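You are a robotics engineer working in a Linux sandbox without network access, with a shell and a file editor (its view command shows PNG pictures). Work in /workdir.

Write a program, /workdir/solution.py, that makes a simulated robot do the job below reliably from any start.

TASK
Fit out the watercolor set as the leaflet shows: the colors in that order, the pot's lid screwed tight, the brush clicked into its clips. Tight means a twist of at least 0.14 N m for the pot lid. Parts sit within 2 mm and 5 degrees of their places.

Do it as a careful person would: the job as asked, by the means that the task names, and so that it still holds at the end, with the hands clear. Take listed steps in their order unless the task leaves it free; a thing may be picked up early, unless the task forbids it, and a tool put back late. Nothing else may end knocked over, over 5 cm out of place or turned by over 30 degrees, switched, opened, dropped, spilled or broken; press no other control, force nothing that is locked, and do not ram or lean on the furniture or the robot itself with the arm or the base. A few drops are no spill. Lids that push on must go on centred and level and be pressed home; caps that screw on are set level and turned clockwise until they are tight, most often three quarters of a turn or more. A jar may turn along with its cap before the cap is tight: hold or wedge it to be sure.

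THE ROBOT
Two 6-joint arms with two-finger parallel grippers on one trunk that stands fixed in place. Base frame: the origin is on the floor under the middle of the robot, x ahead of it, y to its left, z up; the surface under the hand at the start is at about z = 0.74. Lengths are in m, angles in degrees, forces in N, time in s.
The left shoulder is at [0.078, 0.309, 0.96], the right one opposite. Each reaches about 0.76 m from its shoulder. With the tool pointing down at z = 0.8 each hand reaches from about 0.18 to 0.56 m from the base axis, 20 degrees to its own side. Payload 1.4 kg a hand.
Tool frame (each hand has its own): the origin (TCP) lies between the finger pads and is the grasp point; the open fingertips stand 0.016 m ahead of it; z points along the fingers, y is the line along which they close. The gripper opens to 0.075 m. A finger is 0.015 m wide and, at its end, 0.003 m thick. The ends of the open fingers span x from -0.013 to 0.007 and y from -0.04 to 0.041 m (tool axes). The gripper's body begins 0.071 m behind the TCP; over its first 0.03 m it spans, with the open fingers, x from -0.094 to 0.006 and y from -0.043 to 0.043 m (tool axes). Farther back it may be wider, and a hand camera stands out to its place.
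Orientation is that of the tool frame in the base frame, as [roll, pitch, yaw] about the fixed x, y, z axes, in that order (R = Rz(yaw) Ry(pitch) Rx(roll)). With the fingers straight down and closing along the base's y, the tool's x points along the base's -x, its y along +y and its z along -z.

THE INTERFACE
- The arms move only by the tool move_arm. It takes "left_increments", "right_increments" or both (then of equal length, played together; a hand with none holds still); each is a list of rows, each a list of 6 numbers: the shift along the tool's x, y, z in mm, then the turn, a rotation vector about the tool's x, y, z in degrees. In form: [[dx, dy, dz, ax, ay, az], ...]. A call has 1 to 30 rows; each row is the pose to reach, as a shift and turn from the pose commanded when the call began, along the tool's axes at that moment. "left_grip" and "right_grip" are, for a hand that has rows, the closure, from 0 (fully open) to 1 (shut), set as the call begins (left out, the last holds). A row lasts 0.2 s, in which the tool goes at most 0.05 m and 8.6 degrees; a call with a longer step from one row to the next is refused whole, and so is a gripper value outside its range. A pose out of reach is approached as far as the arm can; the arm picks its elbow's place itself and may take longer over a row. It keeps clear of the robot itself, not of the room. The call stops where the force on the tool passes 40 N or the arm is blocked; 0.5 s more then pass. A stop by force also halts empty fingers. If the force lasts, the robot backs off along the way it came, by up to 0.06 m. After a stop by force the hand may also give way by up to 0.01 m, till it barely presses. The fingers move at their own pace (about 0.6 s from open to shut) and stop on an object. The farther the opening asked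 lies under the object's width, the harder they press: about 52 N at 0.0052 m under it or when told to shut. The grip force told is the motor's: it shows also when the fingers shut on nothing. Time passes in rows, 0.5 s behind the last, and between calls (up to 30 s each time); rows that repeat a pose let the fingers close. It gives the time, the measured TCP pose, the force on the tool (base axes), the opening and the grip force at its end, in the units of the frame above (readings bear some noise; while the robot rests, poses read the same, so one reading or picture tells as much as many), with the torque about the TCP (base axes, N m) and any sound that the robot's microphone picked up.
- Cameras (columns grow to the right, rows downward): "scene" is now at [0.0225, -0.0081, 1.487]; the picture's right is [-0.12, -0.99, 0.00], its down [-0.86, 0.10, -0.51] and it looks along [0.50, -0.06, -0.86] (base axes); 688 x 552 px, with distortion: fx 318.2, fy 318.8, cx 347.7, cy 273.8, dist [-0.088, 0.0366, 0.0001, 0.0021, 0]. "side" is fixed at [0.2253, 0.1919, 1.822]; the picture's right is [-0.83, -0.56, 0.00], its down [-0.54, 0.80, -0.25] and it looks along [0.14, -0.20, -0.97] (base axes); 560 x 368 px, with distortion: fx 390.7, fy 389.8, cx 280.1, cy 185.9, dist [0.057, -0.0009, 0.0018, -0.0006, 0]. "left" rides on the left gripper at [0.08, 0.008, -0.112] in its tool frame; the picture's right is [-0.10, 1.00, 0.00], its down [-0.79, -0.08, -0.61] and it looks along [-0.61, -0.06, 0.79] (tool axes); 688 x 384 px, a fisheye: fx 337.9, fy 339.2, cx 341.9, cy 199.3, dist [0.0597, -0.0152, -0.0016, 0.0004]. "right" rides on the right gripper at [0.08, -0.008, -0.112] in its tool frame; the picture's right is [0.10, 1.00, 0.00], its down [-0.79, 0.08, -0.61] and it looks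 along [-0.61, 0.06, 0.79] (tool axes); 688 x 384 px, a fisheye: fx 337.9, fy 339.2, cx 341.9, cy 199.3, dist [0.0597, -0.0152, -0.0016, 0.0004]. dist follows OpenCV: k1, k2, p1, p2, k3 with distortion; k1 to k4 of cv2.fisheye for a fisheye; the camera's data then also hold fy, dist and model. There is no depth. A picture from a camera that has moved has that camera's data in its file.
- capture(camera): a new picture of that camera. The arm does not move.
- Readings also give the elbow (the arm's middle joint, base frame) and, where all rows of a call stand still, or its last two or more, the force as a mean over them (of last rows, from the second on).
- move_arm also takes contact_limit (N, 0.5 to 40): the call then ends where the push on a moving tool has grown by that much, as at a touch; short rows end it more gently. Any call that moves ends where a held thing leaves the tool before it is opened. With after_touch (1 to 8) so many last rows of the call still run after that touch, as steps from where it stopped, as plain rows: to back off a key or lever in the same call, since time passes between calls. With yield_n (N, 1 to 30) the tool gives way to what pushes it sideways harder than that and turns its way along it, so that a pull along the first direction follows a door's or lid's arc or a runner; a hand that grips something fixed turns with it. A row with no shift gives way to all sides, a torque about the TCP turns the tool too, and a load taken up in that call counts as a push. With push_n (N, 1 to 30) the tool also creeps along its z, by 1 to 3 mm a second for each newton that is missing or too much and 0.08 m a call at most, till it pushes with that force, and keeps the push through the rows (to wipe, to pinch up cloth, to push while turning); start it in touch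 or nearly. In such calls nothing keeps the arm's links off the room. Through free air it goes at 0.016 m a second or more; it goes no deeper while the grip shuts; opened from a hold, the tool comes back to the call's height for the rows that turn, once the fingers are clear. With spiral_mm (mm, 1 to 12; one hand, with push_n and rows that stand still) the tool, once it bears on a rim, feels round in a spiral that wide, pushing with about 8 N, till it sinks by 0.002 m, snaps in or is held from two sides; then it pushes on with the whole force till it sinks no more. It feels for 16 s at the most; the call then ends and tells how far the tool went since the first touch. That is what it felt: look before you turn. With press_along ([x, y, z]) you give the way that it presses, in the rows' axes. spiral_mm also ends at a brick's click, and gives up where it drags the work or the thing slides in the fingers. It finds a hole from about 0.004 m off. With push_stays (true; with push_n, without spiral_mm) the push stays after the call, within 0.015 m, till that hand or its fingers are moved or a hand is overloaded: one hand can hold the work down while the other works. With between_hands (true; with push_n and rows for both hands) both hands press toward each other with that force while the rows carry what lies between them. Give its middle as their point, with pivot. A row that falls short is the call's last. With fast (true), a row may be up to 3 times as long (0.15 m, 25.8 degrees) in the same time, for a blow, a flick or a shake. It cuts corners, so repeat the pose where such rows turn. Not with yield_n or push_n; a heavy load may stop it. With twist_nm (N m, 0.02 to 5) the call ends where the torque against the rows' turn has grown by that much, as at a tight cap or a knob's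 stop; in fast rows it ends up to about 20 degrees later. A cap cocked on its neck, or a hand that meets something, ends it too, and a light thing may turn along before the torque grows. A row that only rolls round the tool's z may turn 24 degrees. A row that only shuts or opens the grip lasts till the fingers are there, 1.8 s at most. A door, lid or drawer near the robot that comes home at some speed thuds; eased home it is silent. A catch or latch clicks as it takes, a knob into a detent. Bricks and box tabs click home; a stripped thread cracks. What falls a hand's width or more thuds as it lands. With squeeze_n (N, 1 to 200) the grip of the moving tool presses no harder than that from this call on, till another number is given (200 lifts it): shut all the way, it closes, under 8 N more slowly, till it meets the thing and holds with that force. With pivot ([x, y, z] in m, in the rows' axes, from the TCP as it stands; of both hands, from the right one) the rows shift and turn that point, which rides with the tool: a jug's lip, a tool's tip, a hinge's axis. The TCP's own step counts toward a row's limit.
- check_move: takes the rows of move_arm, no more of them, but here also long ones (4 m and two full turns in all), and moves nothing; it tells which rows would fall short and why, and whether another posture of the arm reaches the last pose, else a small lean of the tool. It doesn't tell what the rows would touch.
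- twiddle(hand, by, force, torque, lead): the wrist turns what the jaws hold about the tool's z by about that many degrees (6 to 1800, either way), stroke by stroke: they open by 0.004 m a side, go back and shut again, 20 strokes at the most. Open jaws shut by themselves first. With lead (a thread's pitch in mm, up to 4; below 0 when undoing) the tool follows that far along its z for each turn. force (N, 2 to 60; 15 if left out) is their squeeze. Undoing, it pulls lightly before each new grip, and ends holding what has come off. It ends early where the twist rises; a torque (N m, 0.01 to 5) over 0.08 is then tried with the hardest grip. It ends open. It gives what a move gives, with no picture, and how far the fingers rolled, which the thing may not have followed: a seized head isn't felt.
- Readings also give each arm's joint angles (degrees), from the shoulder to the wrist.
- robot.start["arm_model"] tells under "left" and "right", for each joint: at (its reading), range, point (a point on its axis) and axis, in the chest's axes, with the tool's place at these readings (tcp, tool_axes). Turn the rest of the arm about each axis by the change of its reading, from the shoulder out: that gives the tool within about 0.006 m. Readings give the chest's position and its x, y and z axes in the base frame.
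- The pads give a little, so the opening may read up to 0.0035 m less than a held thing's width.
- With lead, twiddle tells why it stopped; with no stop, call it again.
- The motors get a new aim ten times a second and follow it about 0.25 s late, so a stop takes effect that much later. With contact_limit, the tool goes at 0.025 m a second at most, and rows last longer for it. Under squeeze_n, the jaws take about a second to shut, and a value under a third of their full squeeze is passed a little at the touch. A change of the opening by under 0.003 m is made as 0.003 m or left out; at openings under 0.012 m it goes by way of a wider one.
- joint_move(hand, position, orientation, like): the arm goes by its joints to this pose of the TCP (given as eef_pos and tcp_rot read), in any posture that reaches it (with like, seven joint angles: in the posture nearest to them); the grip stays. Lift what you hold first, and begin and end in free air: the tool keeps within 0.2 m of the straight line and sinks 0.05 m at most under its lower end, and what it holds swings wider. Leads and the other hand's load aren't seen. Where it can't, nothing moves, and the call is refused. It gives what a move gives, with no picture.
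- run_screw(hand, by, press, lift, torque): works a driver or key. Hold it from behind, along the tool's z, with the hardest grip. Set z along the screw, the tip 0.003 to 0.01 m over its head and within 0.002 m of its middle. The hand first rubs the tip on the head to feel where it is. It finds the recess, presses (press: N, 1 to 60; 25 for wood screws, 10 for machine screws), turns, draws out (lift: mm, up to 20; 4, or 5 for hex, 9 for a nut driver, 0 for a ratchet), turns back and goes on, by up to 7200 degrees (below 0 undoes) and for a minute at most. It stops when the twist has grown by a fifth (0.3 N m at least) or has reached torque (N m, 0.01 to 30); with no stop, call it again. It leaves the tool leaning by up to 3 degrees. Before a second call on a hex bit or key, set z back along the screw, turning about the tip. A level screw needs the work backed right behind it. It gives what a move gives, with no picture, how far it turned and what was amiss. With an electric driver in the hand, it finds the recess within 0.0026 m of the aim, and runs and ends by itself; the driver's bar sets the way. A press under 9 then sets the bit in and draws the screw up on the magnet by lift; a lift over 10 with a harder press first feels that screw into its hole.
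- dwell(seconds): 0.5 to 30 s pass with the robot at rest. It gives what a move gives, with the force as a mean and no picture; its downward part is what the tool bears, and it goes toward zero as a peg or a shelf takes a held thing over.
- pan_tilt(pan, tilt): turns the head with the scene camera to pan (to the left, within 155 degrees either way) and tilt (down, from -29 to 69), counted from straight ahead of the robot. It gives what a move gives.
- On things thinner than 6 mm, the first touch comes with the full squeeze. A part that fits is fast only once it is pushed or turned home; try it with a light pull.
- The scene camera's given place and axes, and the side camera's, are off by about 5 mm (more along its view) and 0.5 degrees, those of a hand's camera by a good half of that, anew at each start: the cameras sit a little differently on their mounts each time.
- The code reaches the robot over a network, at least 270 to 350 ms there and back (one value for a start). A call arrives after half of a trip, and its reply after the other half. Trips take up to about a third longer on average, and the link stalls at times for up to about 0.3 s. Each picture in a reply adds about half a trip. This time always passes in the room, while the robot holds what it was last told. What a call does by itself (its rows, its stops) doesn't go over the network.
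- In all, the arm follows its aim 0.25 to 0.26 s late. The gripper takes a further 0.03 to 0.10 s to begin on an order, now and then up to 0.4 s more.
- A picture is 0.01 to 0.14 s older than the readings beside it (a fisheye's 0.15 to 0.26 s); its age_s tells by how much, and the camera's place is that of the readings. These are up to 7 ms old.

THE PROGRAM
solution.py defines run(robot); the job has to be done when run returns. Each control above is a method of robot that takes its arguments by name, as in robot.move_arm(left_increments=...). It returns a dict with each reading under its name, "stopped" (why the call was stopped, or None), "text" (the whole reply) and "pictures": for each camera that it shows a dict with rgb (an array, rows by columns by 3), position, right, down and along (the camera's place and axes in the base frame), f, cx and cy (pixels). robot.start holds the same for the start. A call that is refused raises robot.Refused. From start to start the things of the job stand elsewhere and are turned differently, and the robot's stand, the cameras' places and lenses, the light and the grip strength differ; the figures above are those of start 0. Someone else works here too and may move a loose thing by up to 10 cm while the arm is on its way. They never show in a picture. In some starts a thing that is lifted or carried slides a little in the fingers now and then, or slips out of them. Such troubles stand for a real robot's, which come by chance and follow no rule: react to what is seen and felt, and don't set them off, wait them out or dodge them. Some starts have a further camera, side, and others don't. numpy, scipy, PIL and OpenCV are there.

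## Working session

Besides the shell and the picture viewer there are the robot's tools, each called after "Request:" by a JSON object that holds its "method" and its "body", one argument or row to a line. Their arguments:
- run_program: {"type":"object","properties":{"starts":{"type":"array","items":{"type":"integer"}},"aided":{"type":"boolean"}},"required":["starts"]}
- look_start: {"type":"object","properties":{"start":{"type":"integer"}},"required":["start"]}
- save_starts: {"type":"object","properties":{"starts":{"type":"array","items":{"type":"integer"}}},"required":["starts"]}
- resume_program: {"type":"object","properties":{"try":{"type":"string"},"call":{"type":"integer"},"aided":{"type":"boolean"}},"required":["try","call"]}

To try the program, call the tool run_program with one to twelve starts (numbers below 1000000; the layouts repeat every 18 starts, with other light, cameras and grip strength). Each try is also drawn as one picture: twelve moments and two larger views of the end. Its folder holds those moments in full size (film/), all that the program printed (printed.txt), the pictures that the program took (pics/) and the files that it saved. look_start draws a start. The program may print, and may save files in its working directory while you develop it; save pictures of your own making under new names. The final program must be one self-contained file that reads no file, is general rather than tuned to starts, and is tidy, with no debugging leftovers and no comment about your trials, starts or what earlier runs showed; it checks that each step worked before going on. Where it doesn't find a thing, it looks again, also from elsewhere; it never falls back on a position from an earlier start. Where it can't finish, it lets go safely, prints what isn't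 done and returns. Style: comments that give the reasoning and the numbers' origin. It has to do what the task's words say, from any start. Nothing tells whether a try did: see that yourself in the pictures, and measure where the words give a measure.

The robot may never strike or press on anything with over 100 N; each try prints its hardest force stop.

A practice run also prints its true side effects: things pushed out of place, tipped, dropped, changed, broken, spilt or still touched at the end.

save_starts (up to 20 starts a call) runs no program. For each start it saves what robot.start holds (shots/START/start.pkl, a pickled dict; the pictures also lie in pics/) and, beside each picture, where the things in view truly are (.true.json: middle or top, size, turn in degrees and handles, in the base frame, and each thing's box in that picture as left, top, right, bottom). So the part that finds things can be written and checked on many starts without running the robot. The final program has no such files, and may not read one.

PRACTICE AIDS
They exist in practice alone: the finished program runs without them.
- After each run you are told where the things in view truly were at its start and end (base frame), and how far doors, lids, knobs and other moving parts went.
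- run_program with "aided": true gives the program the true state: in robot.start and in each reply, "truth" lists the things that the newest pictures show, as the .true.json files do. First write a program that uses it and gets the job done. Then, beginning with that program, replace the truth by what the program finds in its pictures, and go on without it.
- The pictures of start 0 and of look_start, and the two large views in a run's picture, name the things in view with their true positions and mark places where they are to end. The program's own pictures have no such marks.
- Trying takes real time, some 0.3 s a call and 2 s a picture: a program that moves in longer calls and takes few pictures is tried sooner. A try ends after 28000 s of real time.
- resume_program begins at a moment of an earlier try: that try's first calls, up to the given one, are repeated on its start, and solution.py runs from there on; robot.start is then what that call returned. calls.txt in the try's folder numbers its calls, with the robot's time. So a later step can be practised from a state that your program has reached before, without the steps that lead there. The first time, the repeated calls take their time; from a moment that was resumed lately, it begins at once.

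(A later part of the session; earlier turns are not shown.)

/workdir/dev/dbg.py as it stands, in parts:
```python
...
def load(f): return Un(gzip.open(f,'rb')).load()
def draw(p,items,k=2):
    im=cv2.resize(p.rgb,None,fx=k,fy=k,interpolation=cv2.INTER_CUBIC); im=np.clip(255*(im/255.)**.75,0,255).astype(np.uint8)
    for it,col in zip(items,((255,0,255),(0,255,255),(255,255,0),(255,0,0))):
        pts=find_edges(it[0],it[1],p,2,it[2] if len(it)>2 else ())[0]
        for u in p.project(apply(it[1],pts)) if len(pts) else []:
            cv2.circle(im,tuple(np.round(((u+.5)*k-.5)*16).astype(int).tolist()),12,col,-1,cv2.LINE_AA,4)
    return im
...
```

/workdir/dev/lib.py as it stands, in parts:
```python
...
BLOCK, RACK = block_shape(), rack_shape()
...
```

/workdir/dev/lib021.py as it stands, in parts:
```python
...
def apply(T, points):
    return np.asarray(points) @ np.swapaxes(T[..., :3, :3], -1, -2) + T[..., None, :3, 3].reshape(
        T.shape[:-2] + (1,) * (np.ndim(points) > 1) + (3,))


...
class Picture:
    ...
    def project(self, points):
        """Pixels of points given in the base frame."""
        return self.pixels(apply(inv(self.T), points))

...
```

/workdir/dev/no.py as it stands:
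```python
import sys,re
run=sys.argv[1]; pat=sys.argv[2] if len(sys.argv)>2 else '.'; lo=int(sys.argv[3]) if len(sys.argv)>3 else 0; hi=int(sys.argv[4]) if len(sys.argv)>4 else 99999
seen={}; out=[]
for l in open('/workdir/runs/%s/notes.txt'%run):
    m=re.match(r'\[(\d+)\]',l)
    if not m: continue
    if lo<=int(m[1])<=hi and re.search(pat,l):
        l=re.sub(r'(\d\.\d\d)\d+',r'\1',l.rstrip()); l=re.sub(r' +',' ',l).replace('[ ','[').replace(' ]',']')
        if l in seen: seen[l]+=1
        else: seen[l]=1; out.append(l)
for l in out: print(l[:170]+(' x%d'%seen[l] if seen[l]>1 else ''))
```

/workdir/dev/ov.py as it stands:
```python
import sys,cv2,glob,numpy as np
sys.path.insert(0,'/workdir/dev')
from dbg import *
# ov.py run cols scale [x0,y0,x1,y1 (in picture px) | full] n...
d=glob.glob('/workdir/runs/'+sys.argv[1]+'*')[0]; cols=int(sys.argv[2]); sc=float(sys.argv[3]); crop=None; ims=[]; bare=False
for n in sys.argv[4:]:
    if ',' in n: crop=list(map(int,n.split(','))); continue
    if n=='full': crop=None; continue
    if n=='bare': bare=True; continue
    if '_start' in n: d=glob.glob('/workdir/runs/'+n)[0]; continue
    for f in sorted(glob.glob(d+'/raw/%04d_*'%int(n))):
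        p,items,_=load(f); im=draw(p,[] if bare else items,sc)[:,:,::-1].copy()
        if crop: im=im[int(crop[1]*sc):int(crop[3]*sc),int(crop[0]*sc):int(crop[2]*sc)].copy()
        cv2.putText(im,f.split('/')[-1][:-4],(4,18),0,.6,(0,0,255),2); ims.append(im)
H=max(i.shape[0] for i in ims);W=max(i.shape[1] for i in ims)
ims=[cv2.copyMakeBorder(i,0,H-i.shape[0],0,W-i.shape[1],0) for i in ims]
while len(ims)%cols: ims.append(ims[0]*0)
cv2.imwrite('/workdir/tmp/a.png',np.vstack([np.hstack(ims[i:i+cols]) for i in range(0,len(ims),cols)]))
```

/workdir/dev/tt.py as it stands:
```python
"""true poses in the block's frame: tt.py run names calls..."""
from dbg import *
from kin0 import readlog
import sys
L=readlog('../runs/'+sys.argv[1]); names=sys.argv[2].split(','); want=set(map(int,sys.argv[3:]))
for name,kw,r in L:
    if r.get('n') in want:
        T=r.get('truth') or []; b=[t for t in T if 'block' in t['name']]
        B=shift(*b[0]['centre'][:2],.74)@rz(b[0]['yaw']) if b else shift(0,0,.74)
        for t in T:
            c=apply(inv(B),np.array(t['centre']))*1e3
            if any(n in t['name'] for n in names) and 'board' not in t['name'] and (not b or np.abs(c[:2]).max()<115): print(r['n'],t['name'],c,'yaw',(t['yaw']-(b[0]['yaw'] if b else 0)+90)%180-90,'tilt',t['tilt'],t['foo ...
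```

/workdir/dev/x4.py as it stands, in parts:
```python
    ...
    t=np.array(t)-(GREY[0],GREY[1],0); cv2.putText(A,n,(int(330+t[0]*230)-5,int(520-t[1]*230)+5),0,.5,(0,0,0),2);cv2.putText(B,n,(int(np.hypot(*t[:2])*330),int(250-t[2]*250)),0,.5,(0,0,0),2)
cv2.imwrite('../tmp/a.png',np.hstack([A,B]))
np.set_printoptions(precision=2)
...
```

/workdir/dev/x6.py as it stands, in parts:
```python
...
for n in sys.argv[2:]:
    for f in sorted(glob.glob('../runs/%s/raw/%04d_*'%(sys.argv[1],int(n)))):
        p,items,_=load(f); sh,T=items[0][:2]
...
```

```bash
cd /workdir; python dev/no.py 021_start11 . 1096 1143 | grep -v settle;  python dev/no.py 021_start3 . 2196 2221 | grep -v "settle\|locate"; python dev/ov.py 021_start11 2 1.3 100,40,600,300 1102 1107 1112 021_start3 2207 2220
```

```text
[1099] inspect brush merit 0.54 0.51 [1.9 0.3 -1.2 -0.9 1.7 0.] foot 755.1
[1102] closed 8.6 of 10 [0.8 -0.1 0.1 -0.3 0.1 -0.2]
[1103] in hand 0.53 0.85 [0.7 -0.1 -2.4 0.1 1.5 0.]
[1103] bite off 2.5 [-0.2 0.5 -2.5]
[1106] in hand 0.53 0.76 [0.5 0.2 3.5 -0.1 -3.7 0.3]
[1106] sight 0.78/181 [-0.6 -1.2 -0.2 0.6 0.3 0.]
[1112] in hand 0.57 0.78 [-2.1 0.2 1.6 -0.2 0.4 -0.2]
[1112] sight 0.75/184 [0.3 -1. -0.2 0.4 0.3 -0.]
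[1112] in clips 0.56 [-0.4 -0.2 3.7] [0.4 0.4 1.8]
[1112] TRUE brush [-1.9 -1. 2.] tilt 8 yaw 1.0 [0.76, 0.77]
[1118] in hand 0.51 0.63 [2. 0. -0.1 0. -1.4 0.1]
[1118] sight 0.76/177 [-0.2 -1.2 -0. 0.2 0.3 -0.]
[1118] in clips 0.51 [0.8 0.2 -2.2] [0. 0.4 0.3]
[1118] TRUE brush [1.4 0.3 1.] tilt 7 yaw 0.0 [0.76, 0.77]
[1122] in hand 0.56 0.81 [-2.2 0.1 1.1 -0.1 0.9 -0.1]
[1122] sight 0.74/175 [0.2 -0.9 -0.2 0.3 0.3 -0.]
[1122] in clips 0.57 [-0.6 -0.2 3.5] [0.1 0.8 0.6]
[1122] TRUE brush [-1.7 -0. 2.] tilt 7 yaw 1.0 [0.76, 0.77]
[1126] in hand 0.52 0.69 [2.5 -0. -0.1 0. -1.3 0.1]
[1126] sight 0.76/180 [0. -1.2 -0.2 0.2 0.3 0.1]
[1126] in clips 0.51 [1. -0. -3.2] [-0.4 -0.3 -0.5]
[1126] TRUE brush [2.2 -0.9 2.] tilt 7 yaw 0.0 [0.76, 0.77]
[1130] in hand 0.52 0.71 [-0.4 -0. -0.2 0. -0.2 0.]
[1130] sight 0.73/172 [0.1 -0.8 0.1 0.2 0.3 -0.1]
[1130] in clips 0.53 [0.2 0.3 0.9] [0.7 0.5 0.4]
[1130] TRUE brush [-0.7 -0.2 2.] tilt 7 yaw 0.0 [0.76, 0.78]
[1131] press 10 [1.9, 0.9, 7.8] None [-0.7 -0. -0.6]
[1132] press 15 [0.9, 1.5, 12.7] snap [-1.8 -0.6 -2.1]
[1138] sight 0.85/142 [-0.3 -1.1 0.1 0.5 0.1 -0.1]
[1140] sight 0.75/180 [-0. -0.7 0.5 -0.6 0.1 -0.1]
[1140] JUDGE brush seated 0.64/0.78 free 0.66/0.80 rise 4.5 [2.4 -0.1 -0.2 0.2 -2.4 0.] [0.2 -1. 0.2 -0.5 -0.9 7.3]
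[1140] TRUE brush [0.3 -0.5 1.] tilt 7 yaw 0.0 [0.76, 0.77]
[1143] END real 4634
[2203] inspect brush merit 0.63 0.61 [-6.3 0.3 1.3 -0.1 0. -0.] foot 749.0
[2206] closed 8.7 of 10 [0.7 0.2 0.4 -0.1 -0.1 -0.3]
[2207] in hand 0.54 0.83 [2.1 0.1 -2.9 -0.1 -4.1 0.3]
[2207] bite off 3.3 [0.1 -0.6 -3.3]
[2212] closed 8.7 of 10 [0.6 -0.2 1.4 -0.1 -0. 0.2]
[2213] in hand 0.54 0.81 [-0.3 -0. -0.4 -0.1 0.8 0.4]
[2213] bite off 1.6 [-0. -1.2 -1.6]
[2217] in hand 0.50 0.84 [-0.1 0.1 -0.2 -0. 0.3 -0.1]
[2217] sight 0.80/163 [0.3 -3. -0.5 1. -0.1 -0.2]
[2220] in hand 0.50 0.86 [-0. -0. -0.2 -0. 0.2 0.1]
[2220] sight 0.63/156 [0.5 -2.2 -5. 1.9 0.9 0.9]
[2220] in clips 0.34 [2.4 -3.7 0.2] [2.8 1.2 6.5]
[2220] TRUE brush [-0.8 -1.2 6.] tilt 16 yaw 0.0 [0.76, 0.78]
[2221] TROUBLE out of reach
[2221] TROUBLE the right arm has no way there x11
[2221] CRASH Traceback (most recent call last):
[2221] END real 8843
```

View /workdir/tmp/a.png

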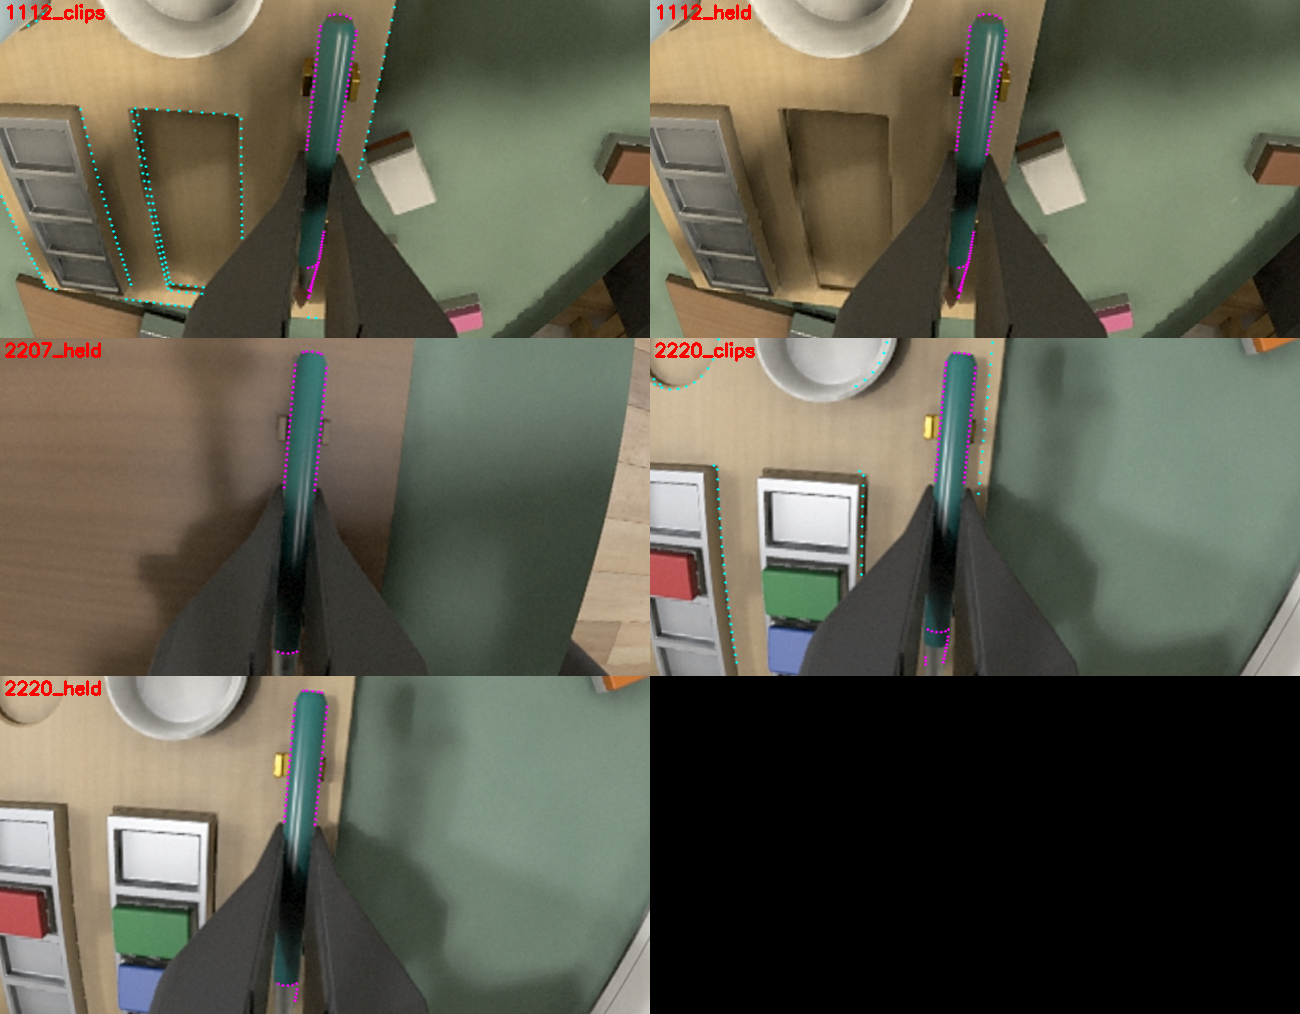

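```bash
cd /workdir; sed -n 1,253p src/p2_shape.py
```

```text
# ----------------------------------------------------------------------------
# Shapes: the edges that a camera sees, and the solids that hide and obstruct
# ----------------------------------------------------------------------------

class Solid:
    """The convex hull of some corners."""

    def __init__(self, corners):
        self.corners = np.asarray(corners, float)
        hull = ConvexHull(self.corners)
        self.planes = np.unique(hull.equations.round(6), axis=0)
        ends = self.corners[hull.simplices]
        steps = np.linspace(0, 1, 4)[:, None, None, None]
        self.outline = (ends + steps * (np.roll(ends, 1, 1) - ends)).reshape(-1, 3)

    def holds(self, point):
        return (self.planes[:, :3] @ point + self.planes[:, 3] < 0).all()

    def hides(self, eye, points, margin):
        """Does the line of sight pass through the solid, grown by margin, before it gets to the point?"""
        at_eye = eye @ self.planes[:, :3].T + self.planes[:, 3] - margin
        at_point = points @ self.planes[:, :3].T + self.planes[:, 3] - margin
        fall = at_eye - at_point
        crossing = at_eye / np.where(np.abs(fall) < 1e-9, 1e-9, fall)
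        enter = np.where(fall > -1e-9, crossing, 0).max(-1)
        leave = np.where(fall <= -1e-9, crossing, 1).min(-1)
        return enter < leave


def box(x, y, z):
    """A box from three ranges in mm."""
    return Solid(np.array([(a, b, c) for a in x for b in y for c in z]) * MM)


def drum(*rings):
    """A round solid about z from (radius, z) pairs in mm."""
    a = np.arange(16) * np.pi / 8
    return Solid(np.vstack([np.c_[r * np.cos(a), r * np.sin(a), 0 * a + z] for r, z in rings]) * MM)


class Shape:
    """A thing's model. Edges are sampled as points, each with its direction and its two faces."""

    OPEN = (0, 0, 0, 1, 1, 0)

    def __init__(self, *solids):
        self.solids = list(solids)
        self.screens = []           # solids that hide some of the thing's own edges
        self.samples = []
        self.cones = []

    def edge(self, points, along, wings, normals, kind, window=OPEN):
        """wings reach from the edge across each face. kind is 1 for a ridge, -1 for a groove and 0 for
        a soft bend, seen only in outline. An edge in a hollow is seen through window: its middle,
        half sizes and whether it is round."""
        columns = [points, along, *wings, *normals, [kind], window]
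        self.samples.append(np.hstack([np.broadcast_to(c, (len(points), np.shape(c)[-1])) for c in columns]))

    def sweep(self, profile, kinds, half=None, centre=(0, 0), step=2.5):
        """Carries a profile of (outward, z) pairs round an axis, or round a rectangle of the given half
        sizes (all mm). The profile runs up the outside, inward over the top and down into any hollow.
        kinds has a sign for each of its bends: ^ ridge, v groove or change of colour, ~ soft, . unseen."""
        profile, centre = np.array(profile, float), np.r_[centre, 0.0]
        runs = unit(np.diff(profile, axis=0))
        for i, kind in enumerate(kinds, 1):
            if kind == ".":
                continue
            r, z = profile[i]
            base, out = self.ring(r, half, step)
            window = self.OPEN
            rim = np.flatnonzero(profile[:i, 1] == profile[:i, 1].max())[-1]
            if z < profile[rim, 1] - 0.5:
                size = profile[rim, 0] + np.array(half or (0, 0))
                window = np.r_[np.r_[centre + UP * profile[rim, 1], size] * MM, half is None]
            wings = [(out * dr + UP * dz) * MM for dr, dz in profile[[i - 1, i + 1]] - profile[i]]
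            normals = [out * dz - UP * dr for dr, dz in runs[i - 1:i + 1]]
            self.edge((centre + base + UP * z) * MM, np.cross(UP, out), wings, normals, "v~^".index(kind) - 1, window)
        for (r0, z0), (r1, z1) in zip(profile, profile[1:]):
            if z1 - z0 < 4:
                continue
            share = (np.arange(int((z1 - z0) / step) + 1) + 0.5) / (int((z1 - z0) / step) + 1)
            r, z = r0 + share * (r1 - r0), z0 + share * (z1 - z0)
            if half is None:
                for side in (-1, 1):
                    self.cones += [(a * MM, b * MM, (r1 - r0) / (z1 - z0), side) for a, b in zip(r, z)]
                continue
            for sx, sy in ((1, 1), (1, -1), (-1, 1), (-1, -1)):
                self.edge((centre + np.c_[sx * (half[0] + r), sy * (half[1] + r), z]) * MM, UP,
                          [(0, -2 * sy * half[1] * MM, 0), (-2 * sx * half[0] * MM, 0, 0)],
                          [(sx, 0, 0), (0, sy, 0)], 1)
        return self

    @staticmethod
    def ring(r, half, step):
        """Points round a circle or a rectangle, and the outward direction at each."""
        if half is None:
            a = np.linspace(0, 2 * np.pi, max(8, int(2 * np.pi * r / step)), endpoint=False)
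            out = np.c_[np.cos(a), np.sin(a), 0 * a]
            return out * r, out
        points, outs = [], []
        for axis, sign in ((0, 1), (1, 1), (0, -1), (1, -1)):
            out, reach = np.eye(3)[axis] * sign, half[1 - axis] + r - 1.5
            places = np.linspace(-reach, reach, int(2 * reach / step) + 1)
            points.append(out * (half[axis] + r) + places[:, None] * np.cross(UP, out))
            outs.append(np.tile(out, (len(places), 1)))
        return np.vstack(points), np.vstack(outs)

    @cached_property
    def table(self):
        return np.vstack(self.samples)

    def edges(self, eye, stride=1):
        """The edge points, their directions and whether each shows from the eye (or from each of many)."""
        table = self.table[::stride]
        points, along, kind, window = table[:, 0:3], table[:, 3:6], table[:, 18], table[:, 19:]
        sight = eye[..., None, :] - points
        first, second = ((sight * table[:, k:k + 3]).sum(-1) > 0 for k in (12, 15))
        shown = np.where(kind > 0, first | second, np.where(kind < 0, first & second, first != second))
        rise = (window[:, 2] - points[:, 2]) / np.maximum(sight[..., 2], 1e-6)
        through = np.abs(points[:, :2] + rise[..., None] * sight[..., :2] - window[:, :2]) / window[:, 3:5]
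        shown &= (window[:, 2] == 0) | (np.where(window[:, 5] > 0, np.hypot(*np.moveaxis(through, -1, 0)),
                                                 through.max(-1)) < 0.96)
        points, along = np.broadcast_to(points, sight.shape), np.broadcast_to(along, sight.shape)
        if self.cones:
            # A cone's outline lies where the line of sight grazes it.
            r, z, slope, side = np.array(self.cones)[::stride].T
            x, y, height = (eye[..., k, None] for k in range(3))
            cosine = (r + slope * (height - z)) / (np.hypot(x, y) + 1e-9)
            a = np.arctan2(y, x) + side * np.arccos(np.clip(cosine, -1, 1))
            points = np.concatenate([points, np.stack([r * np.cos(a), r * np.sin(a), z + 0 * a], -1)], -2)
            along = np.concatenate([along, unit(np.stack([slope * np.cos(a), slope * np.sin(a), 1 + 0 * a], -1))], -2)
            shown = np.concatenate([shown, np.abs(cosine) < 0.8], -1)
        return points, along, shown


# ----------------------------------------------------------------------------
# Fitting shapes to pictures
# ----------------------------------------------------------------------------

def edge_pixels(picture, T, points, along):
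    """The pixels of edge points of a thing at T (camera's frame), and the edge's normal at each."""
    pixels = picture.pixels(apply(T, points))
    way = unit(picture.pixels(apply(T, points + 0.1 * MM * along)) - pixels)
    return pixels, np.stack([-way[..., 1], way[..., 0]], -1)


def likeness(shape, poses, picture, blur=1.0, stride=2):
    """For each of many poses, how well the picture's edges run along the shape's (-1 to 1)."""
    grain = cv2.GaussianBlur(picture.grain, (0, 0), blur) * picture.open_view[..., None]
    scores = []
    for batch in np.array_split(inv(picture.T) @ poses, len(poses) // 500 + 1):
        points, along, shown = shape.edges(inv(batch)[:, :3, 3], stride)
        pixels, normal = edge_pixels(picture, batch, points, along)
        found = sample(grain, pixels) * picture.shows(pixels)[..., None]
        match = found[..., 0] * (2 * normal[..., 0] ** 2 - 1) + found[..., 1] * 2 * normal[..., 0] * normal[..., 1]
        scores.append((match * shown).sum(-1) / (shown.sum(-1) + 1))
    return np.concatenate(scores)


def find_edges(shape, T, picture, radius, screens):
    """Looks across each visible edge of a thing at T for the picture's edge, within radius pixels.
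    Returns the edge points, the pixels found, the normals there, the contrasts and the weights."""
    seen = inv(picture.T) @ T
    eye = inv(seen)[:3, 3]
    points, along, shown = shape.edges(eye)
    pixels, normal = edge_pixels(picture, seen, points, along)
    shown = shown & picture.shows(pixels)

    # An edge beside a face that shows only 1 to 3 pixels wide blurs into its neighbour.
    weight = np.ones(len(points))
    table, count = shape.table, len(shape.table)
    for wing, face in ((6, 12), (9, 15)):
        across = picture.pixels(apply(seen, table[:, :3] + table[:, wing:wing + 3])) - pixels[:count]
        width = np.abs((across * normal[:count]).sum(-1))
        facing = ((eye - table[:, :3]) * table[:, face:face + 3]).sum(-1) > 0
        weight[:count][facing & (width > 0.8) & (width < 2.8) & (table[:, 18] != 0)] = 0.25

    others = [(inv(seen) @ where, solid) for where, solid in picture.robot]
    others += [(inv(T) @ where, solid) for where, solid in screens] + [(np.eye(4), s) for s in shape.screens]
    for where, solid in others:
        back = inv(where)
        shown[shown] = ~solid.hides(apply(back, eye), apply(back, points[shown]), 0.8 * MM)
    points, pixels, normal, weight = points[shown], pixels[shown], normal[shown], weight[shown]
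    if not len(points):
        return points, pixels, normal, weight, weight

    steps = np.arange(-radius - 1, radius + 1.1, 0.5)
    beside = np.array([-1.5, 0, 1.5])[:, None, None, None] * (normal[:, None, ::-1] * [1, -1])
    profile = sample(picture.smooth, pixels[:, None] + steps[:, None] * normal[:, None] + beside,
                     cv2.INTER_CUBIC).mean(0)
    contrast = np.linalg.norm(profile[:, :-2] - profile[:, 2:], axis=-1) / (profile.mean((1, 2))[:, None] + 10)
    steps = steps[1:-1]
    peak = np.pad((contrast[:, 1:-1] >= contrast[:, :-2]) & (contrast[:, 1:-1] > contrast[:, 2:]), ((0, 0), (1, 1)))
    best = np.clip((peak * np.sqrt(contrast) * np.exp(-0.5 * (steps / (0.7 * radius)) ** 2)).argmax(1), 1, len(steps) - 2)
    rows = np.arange(len(best))
    before, top, after = (contrast[rows, best + k] for k in (-1, 0, 1))
    offset = steps[best] + np.clip(0.25 * (before - after) / np.minimum(before - 2 * top + after, -1e-9), -0.5, 0.5)
    return points, pixels + offset[:, None] * normal, normal, top * peak[rows, best], weight


STEADY = sigmas(0.01, 0.01)


class Fit:
    """Fits a shape's pose to its edges in several pictures.

    prior is a pose and its information matrix (for twists in the thing's frame). Each picture's
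    camera may be off by wobble; the pose that results is the one that suits the last picture.
    support is the share of visible edge points that have an edge within a pixel, seen their number."""

    def __init__(self, shape, T, pictures, prior, radii=(5, 3, 2, 2), screens=(), wobble=sigmas(0.7, 0.15)):
        count = len(pictures)
        slack = np.zeros((count, 6))
        for radius in radii:
            found = [find_edges(shape, T @ from_twist(s), p, radius, screens) for p, s in zip(pictures, slack)]
            for _ in range(3):
                A = np.diag(np.r_[np.zeros(6), np.tile(wobble ** -2.0, count)])
                A[:6, :6] = prior[1]
                b = -A @ np.r_[to_twist(inv(prior[0]) @ T), slack.ravel()]
                self.hits = []
                for i, (picture, (points, pixels, normal, contrast, weight)) in enumerate(zip(pictures, found)):
                    seen = inv(picture.T) @ T @ from_twist(slack[i])
                    nudged = apply(seen, points + 0.01 * MM * np.r_[[np.zeros(3)], np.eye(3)][:, None])
                    miss = ((picture.pixels(nudged) - pixels) * normal).sum(-1)
                    slope = (miss[1:] - miss[0]).T / (0.01 * MM)
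                    J, miss = np.c_[slope, np.cross(points, slope)], miss[0]
                    # Neighbouring points share their errors, hence the generous 0.8 pixels.
                    clear = np.clip(contrast / 0.08 - 0.3, 0, 1)
                    w = weight * clear / (1 + (miss / max(0.4, radius / 4)) ** 2) / 0.8 ** 2
                    for one in (0, 6 + 6 * i):
                        b[one:one + 6] -= J.T @ (w * miss)
                        for other in (0, 6 + 6 * i):
                            A[one:one + 6, other:other + 6] += J.T @ (w[:, None] * J)
                    self.hits.append((weight @ (clear * np.exp(-0.5 * (miss / 0.7) ** 2)), weight.sum()))
                step = np.linalg.solve(A, b)
                T, slack = T @ from_twist(step[:6]), slack + step[6:].reshape(-1, 6)
        self.T = T @ from_twist(slack[-1])
        last = np.c_[np.eye(6), np.zeros((6, 6 * count - 6)), np.eye(6)]
        self.spread = last @ inv(A) @ last.T
        good, self.seen = np.sum(self.hits, 0)
        self.support = good / (self.seen + 5)


def loosely(T, shift_mm=30, turn_deg=30):
    """A prior round a pose."""
    return T, np.diag(sigmas(shift_mm, turn_deg) ** -2.0)


def grid(*axes):
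    """Every combination of the values of the axes, one to a row."""
    return np.stack(np.meshgrid(*axes, indexing="ij"), -1).reshape(-1, len(axes))
```

```bash
cd /workdir; python dev/ov.py 021_start11 8 3.2 320,40,385,290 1103 1106 1112 1118 1122
```

```text
(no output)
```

View /workdir/tmp/a.png

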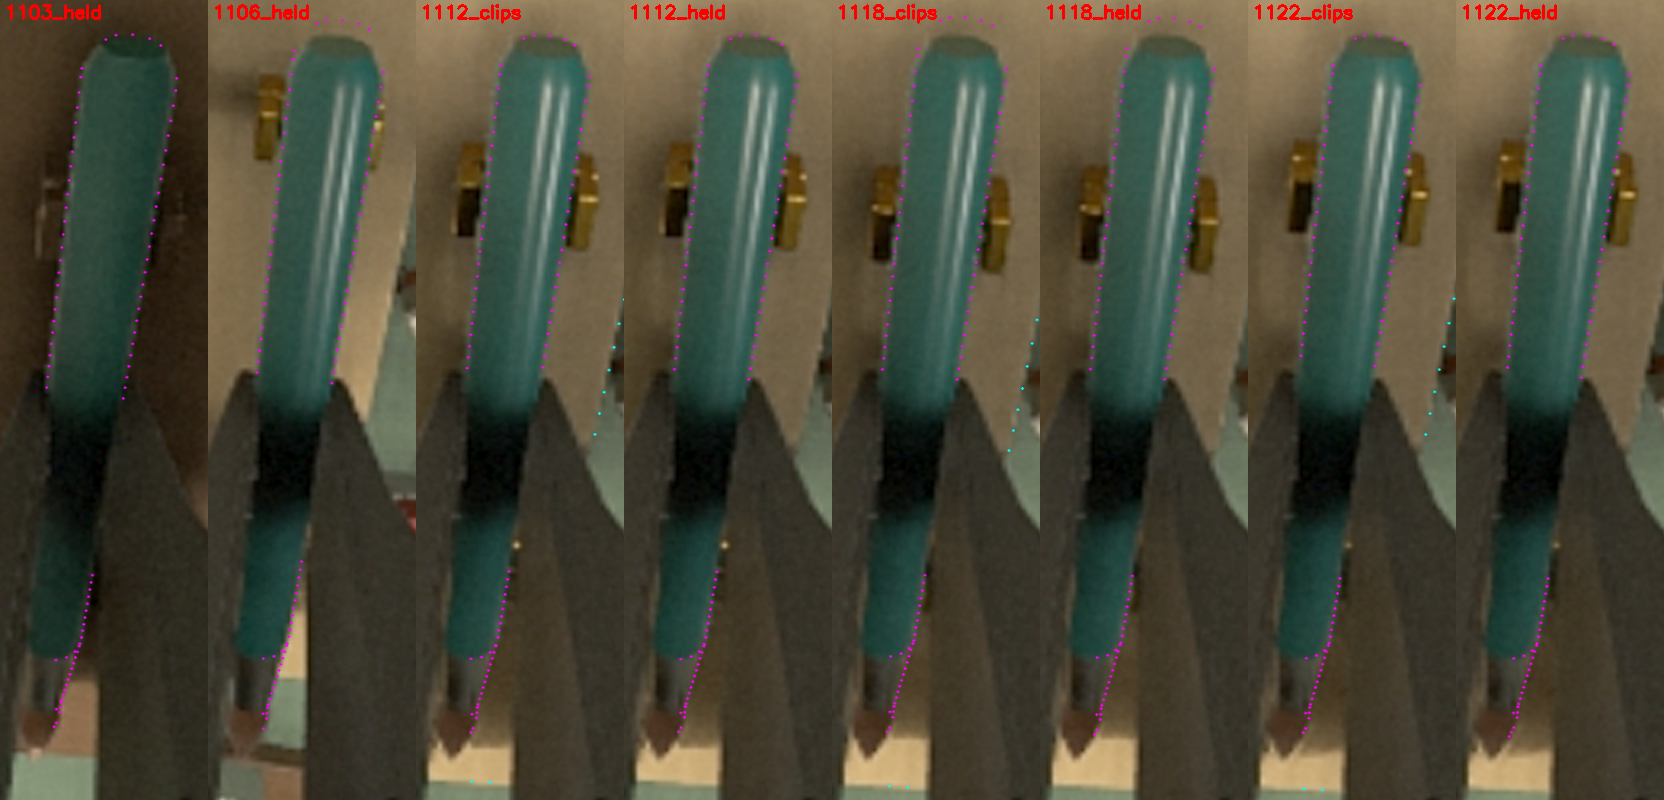

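```bash
cd /workdir; cd dev; python tt.py 021_start11 brush 1112 1130 1131 1132 1133 1140; grep -l snap ../runs/*/notes.txt ../runs/*/printed.txt 2>/dev/null; ls ../start0/pics; python - <<'E'
import json,glob
for f in glob.glob('/workdir/shots/0/pics/*scene*.true.json')[:1]:
    d=json.load(open(f)); 
    for t in (d if isinstance(d,list) else d.get('things',d)):
        if 'brush' in str(t) or 'block' in str(t): print(t)
E
```

```text
1112 travel brush [-11.9 -65.   30. ] yaw 1.0 tilt 8 [0.762, 0.778]
1130 travel brush [-10.7 -64.2  30. ] yaw 0.0 tilt 7 [0.761, 0.78]
1131 travel brush [-10.7 -64.2  30. ] yaw 0.0 tilt 7 [0.761, 0.78]
1132 travel brush [ -9.7 -64.5  29. ] yaw 0.0 tilt 7 [0.761, 0.777]
1133 travel brush [ -9.7 -64.5  29. ] yaw 0.0 tilt 7 [0.761, 0.777]
1140 travel brush [ -9.7 -64.5  29. ] yaw 0.0 tilt 7 [0.761, 0.777]
../runs/018_start8/notes.txt
../runs/021_start11/notes.txt
000_left.json
000_left.png
000_right.json
000_right.png
000_scene.json
000_scene.png
000_side.json
000_side.png
{'name': 'paint set block', 'centre': [0.464, -0.128, 0.755], 'size': [0.21, 0.16, 0.03], 'yaw': 179.0, 'tilt': 0, 'foot_top_z': [0.74, 0.769], 'box': [342, 232, 411, 305]}
{'name': 'travel brush', 'centre': [0.375, -0.335, 0.761], 'size': [0.14, 0.01, 0.01], 'yaw': -90.0, 'tilt': 7, 'foot_top_z': [0.755, 0.766], 'box': [432, 281, 484, 289]}
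{'name': 'brush and pot board', 'centre': [0.45, -0.345, 0.751], 'size': [0.2, 0.22, 0.022], 'yaw': -90.0, 'tilt': 0, 'foot_top_z': [0.74, 0.761], 'box': [417, 234, 500, 305]}
```

```bash
cd /workdir; cut -c1-200 runs/018_start8/notes.txt | tail -32
```

```text
[439] view 154.31596835161918 [ 592.6 -183.2  923.9]
[441] view 153.34802177477548 [540.2 -80.  847.8]
[443] view 153.2122008705492 [543.3 -91.5 868.9]
[445] view 152.82259954326727 [538.1 -72.1 825. ]
[447] CHECKPOINT leaf t 442
[447] brush [[-1.  -0.  -0.   0.3]
 [-0.  -0.   1.  -0.3]
 [-0.   1.  -0.   0.8]
 [ 0.   0.   0.   1. ]]
[447] right 0.02461323706493023
[450] take brush right w 10 merit 0.70 0.65 [ -1.    1.3  -0.2   1.3  -0.  -13.5] foot 753.6
[451] settle [-1.6 -0.2 -2. ]
[452] settle [-1.2  0.3 -0.3]
[452] at grasp [-0.3  1.3 -0.1 -0.3  0.4 -0.5]
[453] closed 9.0 32.9 [-0.5  0.4  0.2 -0.1  0.3 -0.5]
[455] hover 0.5535581989034237 0.812063817131486 [-0.2  0.2  2.  -0.2 -3.1  0.7] 0.8079792096327231
[455]    T travel brush [0.371, 0.004, 0.799] yaw -97.0 tilt 9 [0.791, 0.806] 
[456] settle [1.4 1.1 1.4]
[457] settle [ 0.4 -0.4 -0.8]
[457] CHECKPOINT a t 477
[458] over [ 0.4 -0.4  9.2] [-0.5, -1.4, 0.7] 0.009 [] [ -8.1 -65.5  39. ] 9 1.0 [0.771, 0.787]
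[460] down [-0.3  0.2  0.4] [-0.3, -1.1, 1.8] 0.009 [] [ -8.2 -64.5  30. ] 9 1.0 [0.763, 0.778]
[462] press4 [-0.8 -0.2 -0.7] [-3.4, -2.9, 3.3] 0.009 [] [ -8.2 -64.5  29. ] 9 1.0 [0.762, 0.777]
[464] press8 [-0.6  0.2 -2. ] [-0.4, 0.5, 5.8] 0.009 [] [ -8.2 -64.5  29. ] 9 1.0 [0.763, 0.775]
[466] press12 [-0.8  0.3 -2.5] [1.5, 1.6, 9.7] 0.009 [] [ -8.2 -64.5  29. ] 9 1.0 [0.763, 0.775]
[468] press16 [-1.   0.1 -3.6] [-1.8, -0.7, 13.3] 0.009 [] [ -8.2 -64.5  29. ] 9 1.0 [0.763, 0.775]
[470] press20 [-1.1  0.1 -4.3] [1.6, 0.5, 16.7] 0.009 [] [ -8.2 -64.5  29. ] 11 1.0 [0.763, 0.775]
[472] press25 [-1.7 -0.  -8.7] [2.6, 1.8, 21.0] 0.009 ['heard: snap'] [ -8.2 -64.5  29. ] 11 1.0 [0.763, 0.775]
[474] press30 [ -2.9  -1.2 -10.2] [1.7, 1.1, 24.4] 0.009 [] [ -8.2 -64.5  29. ] 11 1.0 [0.763, 0.775]
[476] relax [-0.2  0.5 -4.5] [-1.2, 0.0, -0.9] 0.009 [] [ -9.3 -63.6  29. ] 11 1.0 [0.763, 0.775]
[478] open [-0.1  0.6 -4.5] [-0.5, -0.5, -0.3] 0.0238 [] [ -9.3 -63.6  29. ] 11 1.0 [0.763, 0.775]
[480] end [ 0.3  1.5 35.3] [0.2, 0.3, -1.6] 0.0238 [] [ -9.3 -63.6  29. ] 11 1.0 [0.763, 0.775]
```

```bash
cd /workdir; python dev/no.py 021_start3 . 1099 1290 | grep -v "sight\|settle" | head -70; python dev/no.py 021_start3 'JUDGE|TRUE' 600 2200;  python dev/no.py 021_start5 'JUDGE|TRUE'
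```

```text
[1105] inspect lid merit 0.66 0.78 [-0.8 -0.1 -1.4 0. -0. 0.] foot 738.6
[1108] closed 41.8 of 43 [2.1 -0.2 0.4 0.1 0.3 -0.3]
[1109] in hand 0.60 0.56 [4. -0.3 0.5 -0. -11.6 0.]
[1109] bite off 0.5 [-0.3 0.6 -0.5]
[1113] in hand 0.65 0.65 [0.7 -0. -0.4 -0.1 -2.2 -0.]
[1115] capped [1.7 0.9 4.4]
[1118] in hand 0.71 0.76 [0. 0.1 0.4 -0. -1.5 0.]
[1123] capped [0.4 -0.1 3.6]
[1126] in hand 0.70 0.76 [0.2 -0. 0.1 0. -1.3 0.]
[1131] capped [0.4 -0.4 3.8]
[1134] in hand 0.71 0.79 [-0.1 0. 0.2 -0.1 -0.3 -0.]
[1139] capped [1.1 0.9 3.4]
[1140] TROUBLE the lid doesn't go on the pot
[1142] in hand 0.67 0.76 [-0.1 0. 0.1 0. -0.1 0.]
[1146] PLAN lid right w 43 lean 10 10 cost 0.5 last
[1151] inspect lid merit 0.72 0.64 [0.1 0.7 -6.8 0. -0. -0.] foot 739.3
[1154] closed 41.8 of 43 [0.1 0.3 -0.4 0.4 -0.2 0.2]
[1155] in hand 0.47 0.61 [1.3 0. 1.3 0. -6.1 0.]
[1155] bite off -1.6 [0.1 -0.2 1.6]
[1159] in hand 0.69 0.65 [2.2 0.2 -0.8 -0.1 -4.8 -0.]
[1162] capped [0.6 -0.3 2.]
[1169] JUDGE lid seated 0.73/0.77 free 0.68/0.68 rise -0.6 [-0.1 0.2 -1. 0.1 1.2 0.] [-0.2 0.2 -0.3 0.1 0.1 -0.]
[1169] TRUE lid [-0.2 -0.5 -0.8] tilt 0 yaw 72.0 [0.79, 0.80]
[1169] MARK run_down real 4701 clock 2253.0
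[1169] run down left 150 lean 0 2.01
[1182] stroke 0 0.04 [2.3, -1.9, 10.7] [-0.05, -0.09, 0.03] [0.5 -0.5 3. 0.9 -0.1 -1.5] None
[1195] stroke 150 0.04 [1.7, -2.7, 11.5] [-0.05, 0.02, 0.05] [0.6 -1.3 3.4 1. -0. -1.2] None
[1208] stroke 300 0.04 [5.9, -5.6, 10.0] [-0.03, -0.07, 0.05] [1.1 -0.4 5.2 1. -0. -1.6] None
[1221] stroke 450 0.04 [0.4, -0.4, 11.5] [-0.01, 0.0, 0.07] [0.9 -1.7 1. 1.2 -0.2 -1.6] None
[1229] JUDGE lid seated 0.74/0.74 free 0.77/0.77 rise 2.9 [-0.5 -0.4 2.4 -0.9 -1.1 0.] [-0.9 -0.2 0.9 -0.1 -0.2 0.]
[1229] TRUE lid [0. -0.7 0.7] tilt 0 yaw 17.0 [0.78, 0.80]
[1229] MARK closed pot real 5026 clock 2389.6
[1229] MARK tighten real 5026 clock 2389.6
[1233] inspect closed pot merit 0.75 0.72 [-0.4 0.3 -0.1 -0.2 -0. -0.] foot 752.7
[1237] closed 41.4 of 43 [0.1 0.7 -0.4 -0. 0. 0.1]
[1238] in hand 0.59 0.70 [0.2 -0.1 -1. 0.3 1.9 0.]
[1238] bite off 0.6 [0.4 0.3 -0.6]
[1239] TROUBLE the hands can't meet
[1241] in hand 0.67 0.81 [-0.1 0.3 0.5 1. -1.5 -0.]
[1245] MARK closed pot real 5104 clock 2421.7
[1245] PLAN closed pot left w 43 lean 0 0 cost 0.0 last
[1250] inspect closed pot merit 0.69 0.72 [-0.4 0.1 -0.9 0. -0. 0.] foot 739.1
[1253] closed 41.8 of 43 [0.5 0.5 -0.4 -0.3 0. -0.1]
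[1254] in hand 0.43 0.72 [0.2 -0.1 -0.8 0.3 -0.2 0.]
[1254] bite off 0.4 [0.4 -0. -0.4]
[1255] insert (1, -1) 1 [0.2 0.1 0. 0.8 0.1 0.1 0. 0.1]
[1257] in hand 0.23 0.66 [-0.4 -0.1 1.4 -0.5 -2.3 0.]
[1257] TROUBLE the closed pot doesn't sit in the fingers
[1260] in hand 0.67 0.84 [-0.3 0.2 0.4 0.2 0.3 -0.]
[1264] PLAN closed pot left w 43 lean 0 0 cost 0.0 last
[1268] inspect closed pot merit 0.72 0.69 [0.6 1.8 -0.3 -0. -0. 0.] foot 739.7
[1271] closed 41.8 of 43 [0.4 0.5 -1. -0.1 0.1 0.1]
[1272] in hand 0.62 0.72 [1.2 0.1 -0.4 0.4 0.1 -0.]
[1272] bite off -0.7 [0.8 -0. 0.7]
[1273] insert (1, -1) 1 [0.3 0.2 0. 0.8 0.1 0.1 0. 0.1]
[1276] in hand 0.25 0.66 [-0.3 -0.3 1.7 -0.4 -2.7 0.]
[1276] TROUBLE the closed pot doesn't sit in the fingers
[1279] in hand 0.66 0.81 [-0.1 -0.2 0.4 -0.2 0.2 0.]
[1283] PLAN closed pot left w 43 lean 0 0 cost 0.0 last
[1287] inspect closed pot merit 0.69 0.68 [1. -1.1 -0. -0. -0. 0.] foot 740.0
[643] JUDGE blue cake seated 0.57/0.39 free 0.75/0.62 rise 6.5 [-4.9 0.3 3.8 -0.7 15.9 2.8] [0.4 0.5 0.2 -0. 0. 0.1]
[643] TRUE blue cake [-3.4 0.5 2.1] tilt 18 yaw 1.0 [0.76, 0.78]
[781] JUDGE green cake seated 0.46/0.52 free 0.47/0.50 rise 1.1 [3.8 0.3 -1.2 -2.4 -10.3 -0.4] [0.5 0.4 0.2 -0. 0. 0.4]
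[781] TRUE green cake [-0.8 0.7 0.] tilt 0 yaw -1.0 [0.76, 0.77]
[1098] JUDGE pot seated 0.69/0.84 free 0.70/0.85 rise 1.4 [0.7 -0.4 1.3 0.3 -0.1 0.] [0.6 -0.3 0.5 0.2 0. 0.]
[1098] TRUE pot [0.4 -0.8 0.7] tilt 0 yaw 17.0 [0.75, 0.79]
[1169] JUDGE lid seated 0.73/0.77 free 0.68/0.68 rise -0.6 [-0.1 0.2 -1. 0.1 1.2 0.] [-0.2 0.2 -0.3 0.1 0.1 -0.]
[1169] TRUE lid [-0.2 -0.5 -0.8] tilt 0 yaw 72.0 [0.79, 0.80]
[1229] JUDGE lid seated 0.74/0.74 free 0.77/0.77 rise 2.9 [-0.5 -0.4 2.4 -0.9 -1.1 0.] [-0.9 -0.2 0.9 -0.1 -0.2 0.]
[1229] TRUE lid [0. -0.7 0.7] tilt 0 yaw 17.0 [0.78, 0.80]
[2141] JUDGE dish seated 0.40/0.40 free 0.38/0.37 rise 17.6 [4.9 -1.3 16.4 0.6 2.9 0.] [0.9 0.4 0.2 0.1 0. -0.]
[2141] TRUE dish [0.2 -0.2 0.2] tilt 0 yaw -89.0 [0.75, 0.77]
[2195] JUDGE dish seated 0.70/0.77 free 0.69/0.77 rise 1.1 [-0.1 0.3 0.5 1.4 -0.1 -0.] [-0.1 0. 0.4 0.3 -0.1 0.]
[2195] TRUE dish [0. -1.2 0.2] tilt 0 yaw -62.0 [0.75, 0.77]
[150] JUDGE rack seated 0.80/0.72 free 0.77/0.68 rise -0.1 [-0.2 -0.5 -0.2 -0.4 0. 0.1] [-0.2 -0.5 0.3 -0.1 0.1 0.1]
[150] TRUE rack [0.8 -0.2 0.2] tilt 0 yaw 0.0 [0.75, 0.76]
[174] JUDGE rack seated 0.80/0.76 free 0.80/0.76 rise 0.8 [1. 0. 0.7 -0.2 0. -0.2] [0.8 0.1 0.5 -0.1 0.1 -0.2]
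[174] TRUE rack [0.6 0.7 0.2] tilt 0 yaw 0.0 [0.75, 0.76]
[241] JUDGE orange cake seated 0.76/0.67 free 0.79/0.74 rise 0.0 [-1.3 0.4 -1.2 -1.4 5.1 0.8] [0.1 0.5 -0.2 -0.1 0. -0.]
[241] TRUE orange cake [-0.5 1.2 0.1] tilt 0 yaw 0.0 [0.76, 0.77]
[265] JUDGE red cake seated 0.74/0.65 free 0.81/0.76 rise -0.7 [-1.5 2.3 -1.6 1.3 3.6 -0.2] [0.8 -0.3 0.4 0. 0.1 0.3]
[265] TRUE red cake [0.6 1.4 0.1] tilt 0 yaw 0.0 [0.76, 0.77]
[420] JUDGE purple cake seated 0.83/0.78 free 0.84/0.81 rise -0.1 [-1.5 0.3 -0.7 0.8 2.2 -0.3] [-0.6 0.1 -0. 0.1 0.1 -0.1]
[420] TRUE purple cake [-0.9 0.1 -0.1] tilt 0 yaw 0.0 [0.76, 0.77]
[456] JUDGE blue cake seated 0.80/0.74 free 0.82/0.77 rise -0.6 [-2.1 0.9 -1.5 1.5 3. -0.6] [-0.6 0.4 -0. 0.1 0.1 -0.1]
[456] TRUE blue cake [-0.7 0.5 -0.1] tilt 0 yaw 0.0 [0.76, 0.77]
[477] JUDGE green cake seated 0.76/0.70 free 0.79/0.76 rise -0.6 [-2.1 1.7 -1.8 1.9 4.2 -0.2] [-0.3 0.1 -0.1 0.1 0.1 0.1]
[477] TRUE green cake [0.4 0.7 -0.1] tilt 0 yaw 0.0 [0.76, 0.77]
[587] JUDGE brown cake seated 0.78/0.73 free 0.79/0.75 rise 3.8 [-0.9 -0.6 2.9 -1.1 3.6 0.9] [0.1 0.6 0.7 0.1 0.1 0.1]
[587] TRUE brown cake [-0.5 1.1 -0.] tilt 0 yaw 0.0 [0.76, 0.77]
[612] JUDGE pot seated 0.71/0.85 free 0.71/0.85 rise 0.4 [-0.7 0.1 0.4 -0.2 0. -0.] [-0.8 0.3 0.2 -0.1 -0. 0.]
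[612] TRUE pot [0.3 0.6 0.7] tilt 0 yaw -90.0 [0.75, 0.79]
```

```bash
cd /workdir/dev; cat > x9.py <<'E'
"""zoom on a part with its fit: x9.py run calls"""
from dbg import *
import glob,sys
ims=[]; run=None; K=7
for a in sys.argv[1:]:
    if '_start' in a: run=a; continue
    if a[0]=='k': K=float(a[1:]); continue
    for f in sorted(glob.glob('../runs/%s/raw/%04d_*'%(run,int(a)))):
        p,items,_=load(f)
        if not items or items[0][0] is BLOCK: continue
        c=p.project(apply(items[0][1],items[0][0].solids[0].corners.mean(0)))*K; im=cv2.copyMakeBorder(draw(p,items,K),300,300,300,300,0)
        x,y=np.round(c).astype(int)+300; im=im[y-190:y+190,x-270:x+270,::-1].copy(); cv2.putText(im,f.split('/')[-1][:-4],(4,18),0,.6,(0,0,255),2); ims.append(im)
while len(ims)%3: ims.append(ims[0]*0)
cv2.imwrite('../tmp/a.png',np.vstack([np.hstack(ims[i:i+3]) for i in range(0,len(ims),3)]))
E
python x9.py 021_start5 265 477 k3.5 021_start3 1109 1118 1159 2141
```

```text
(no output)
```

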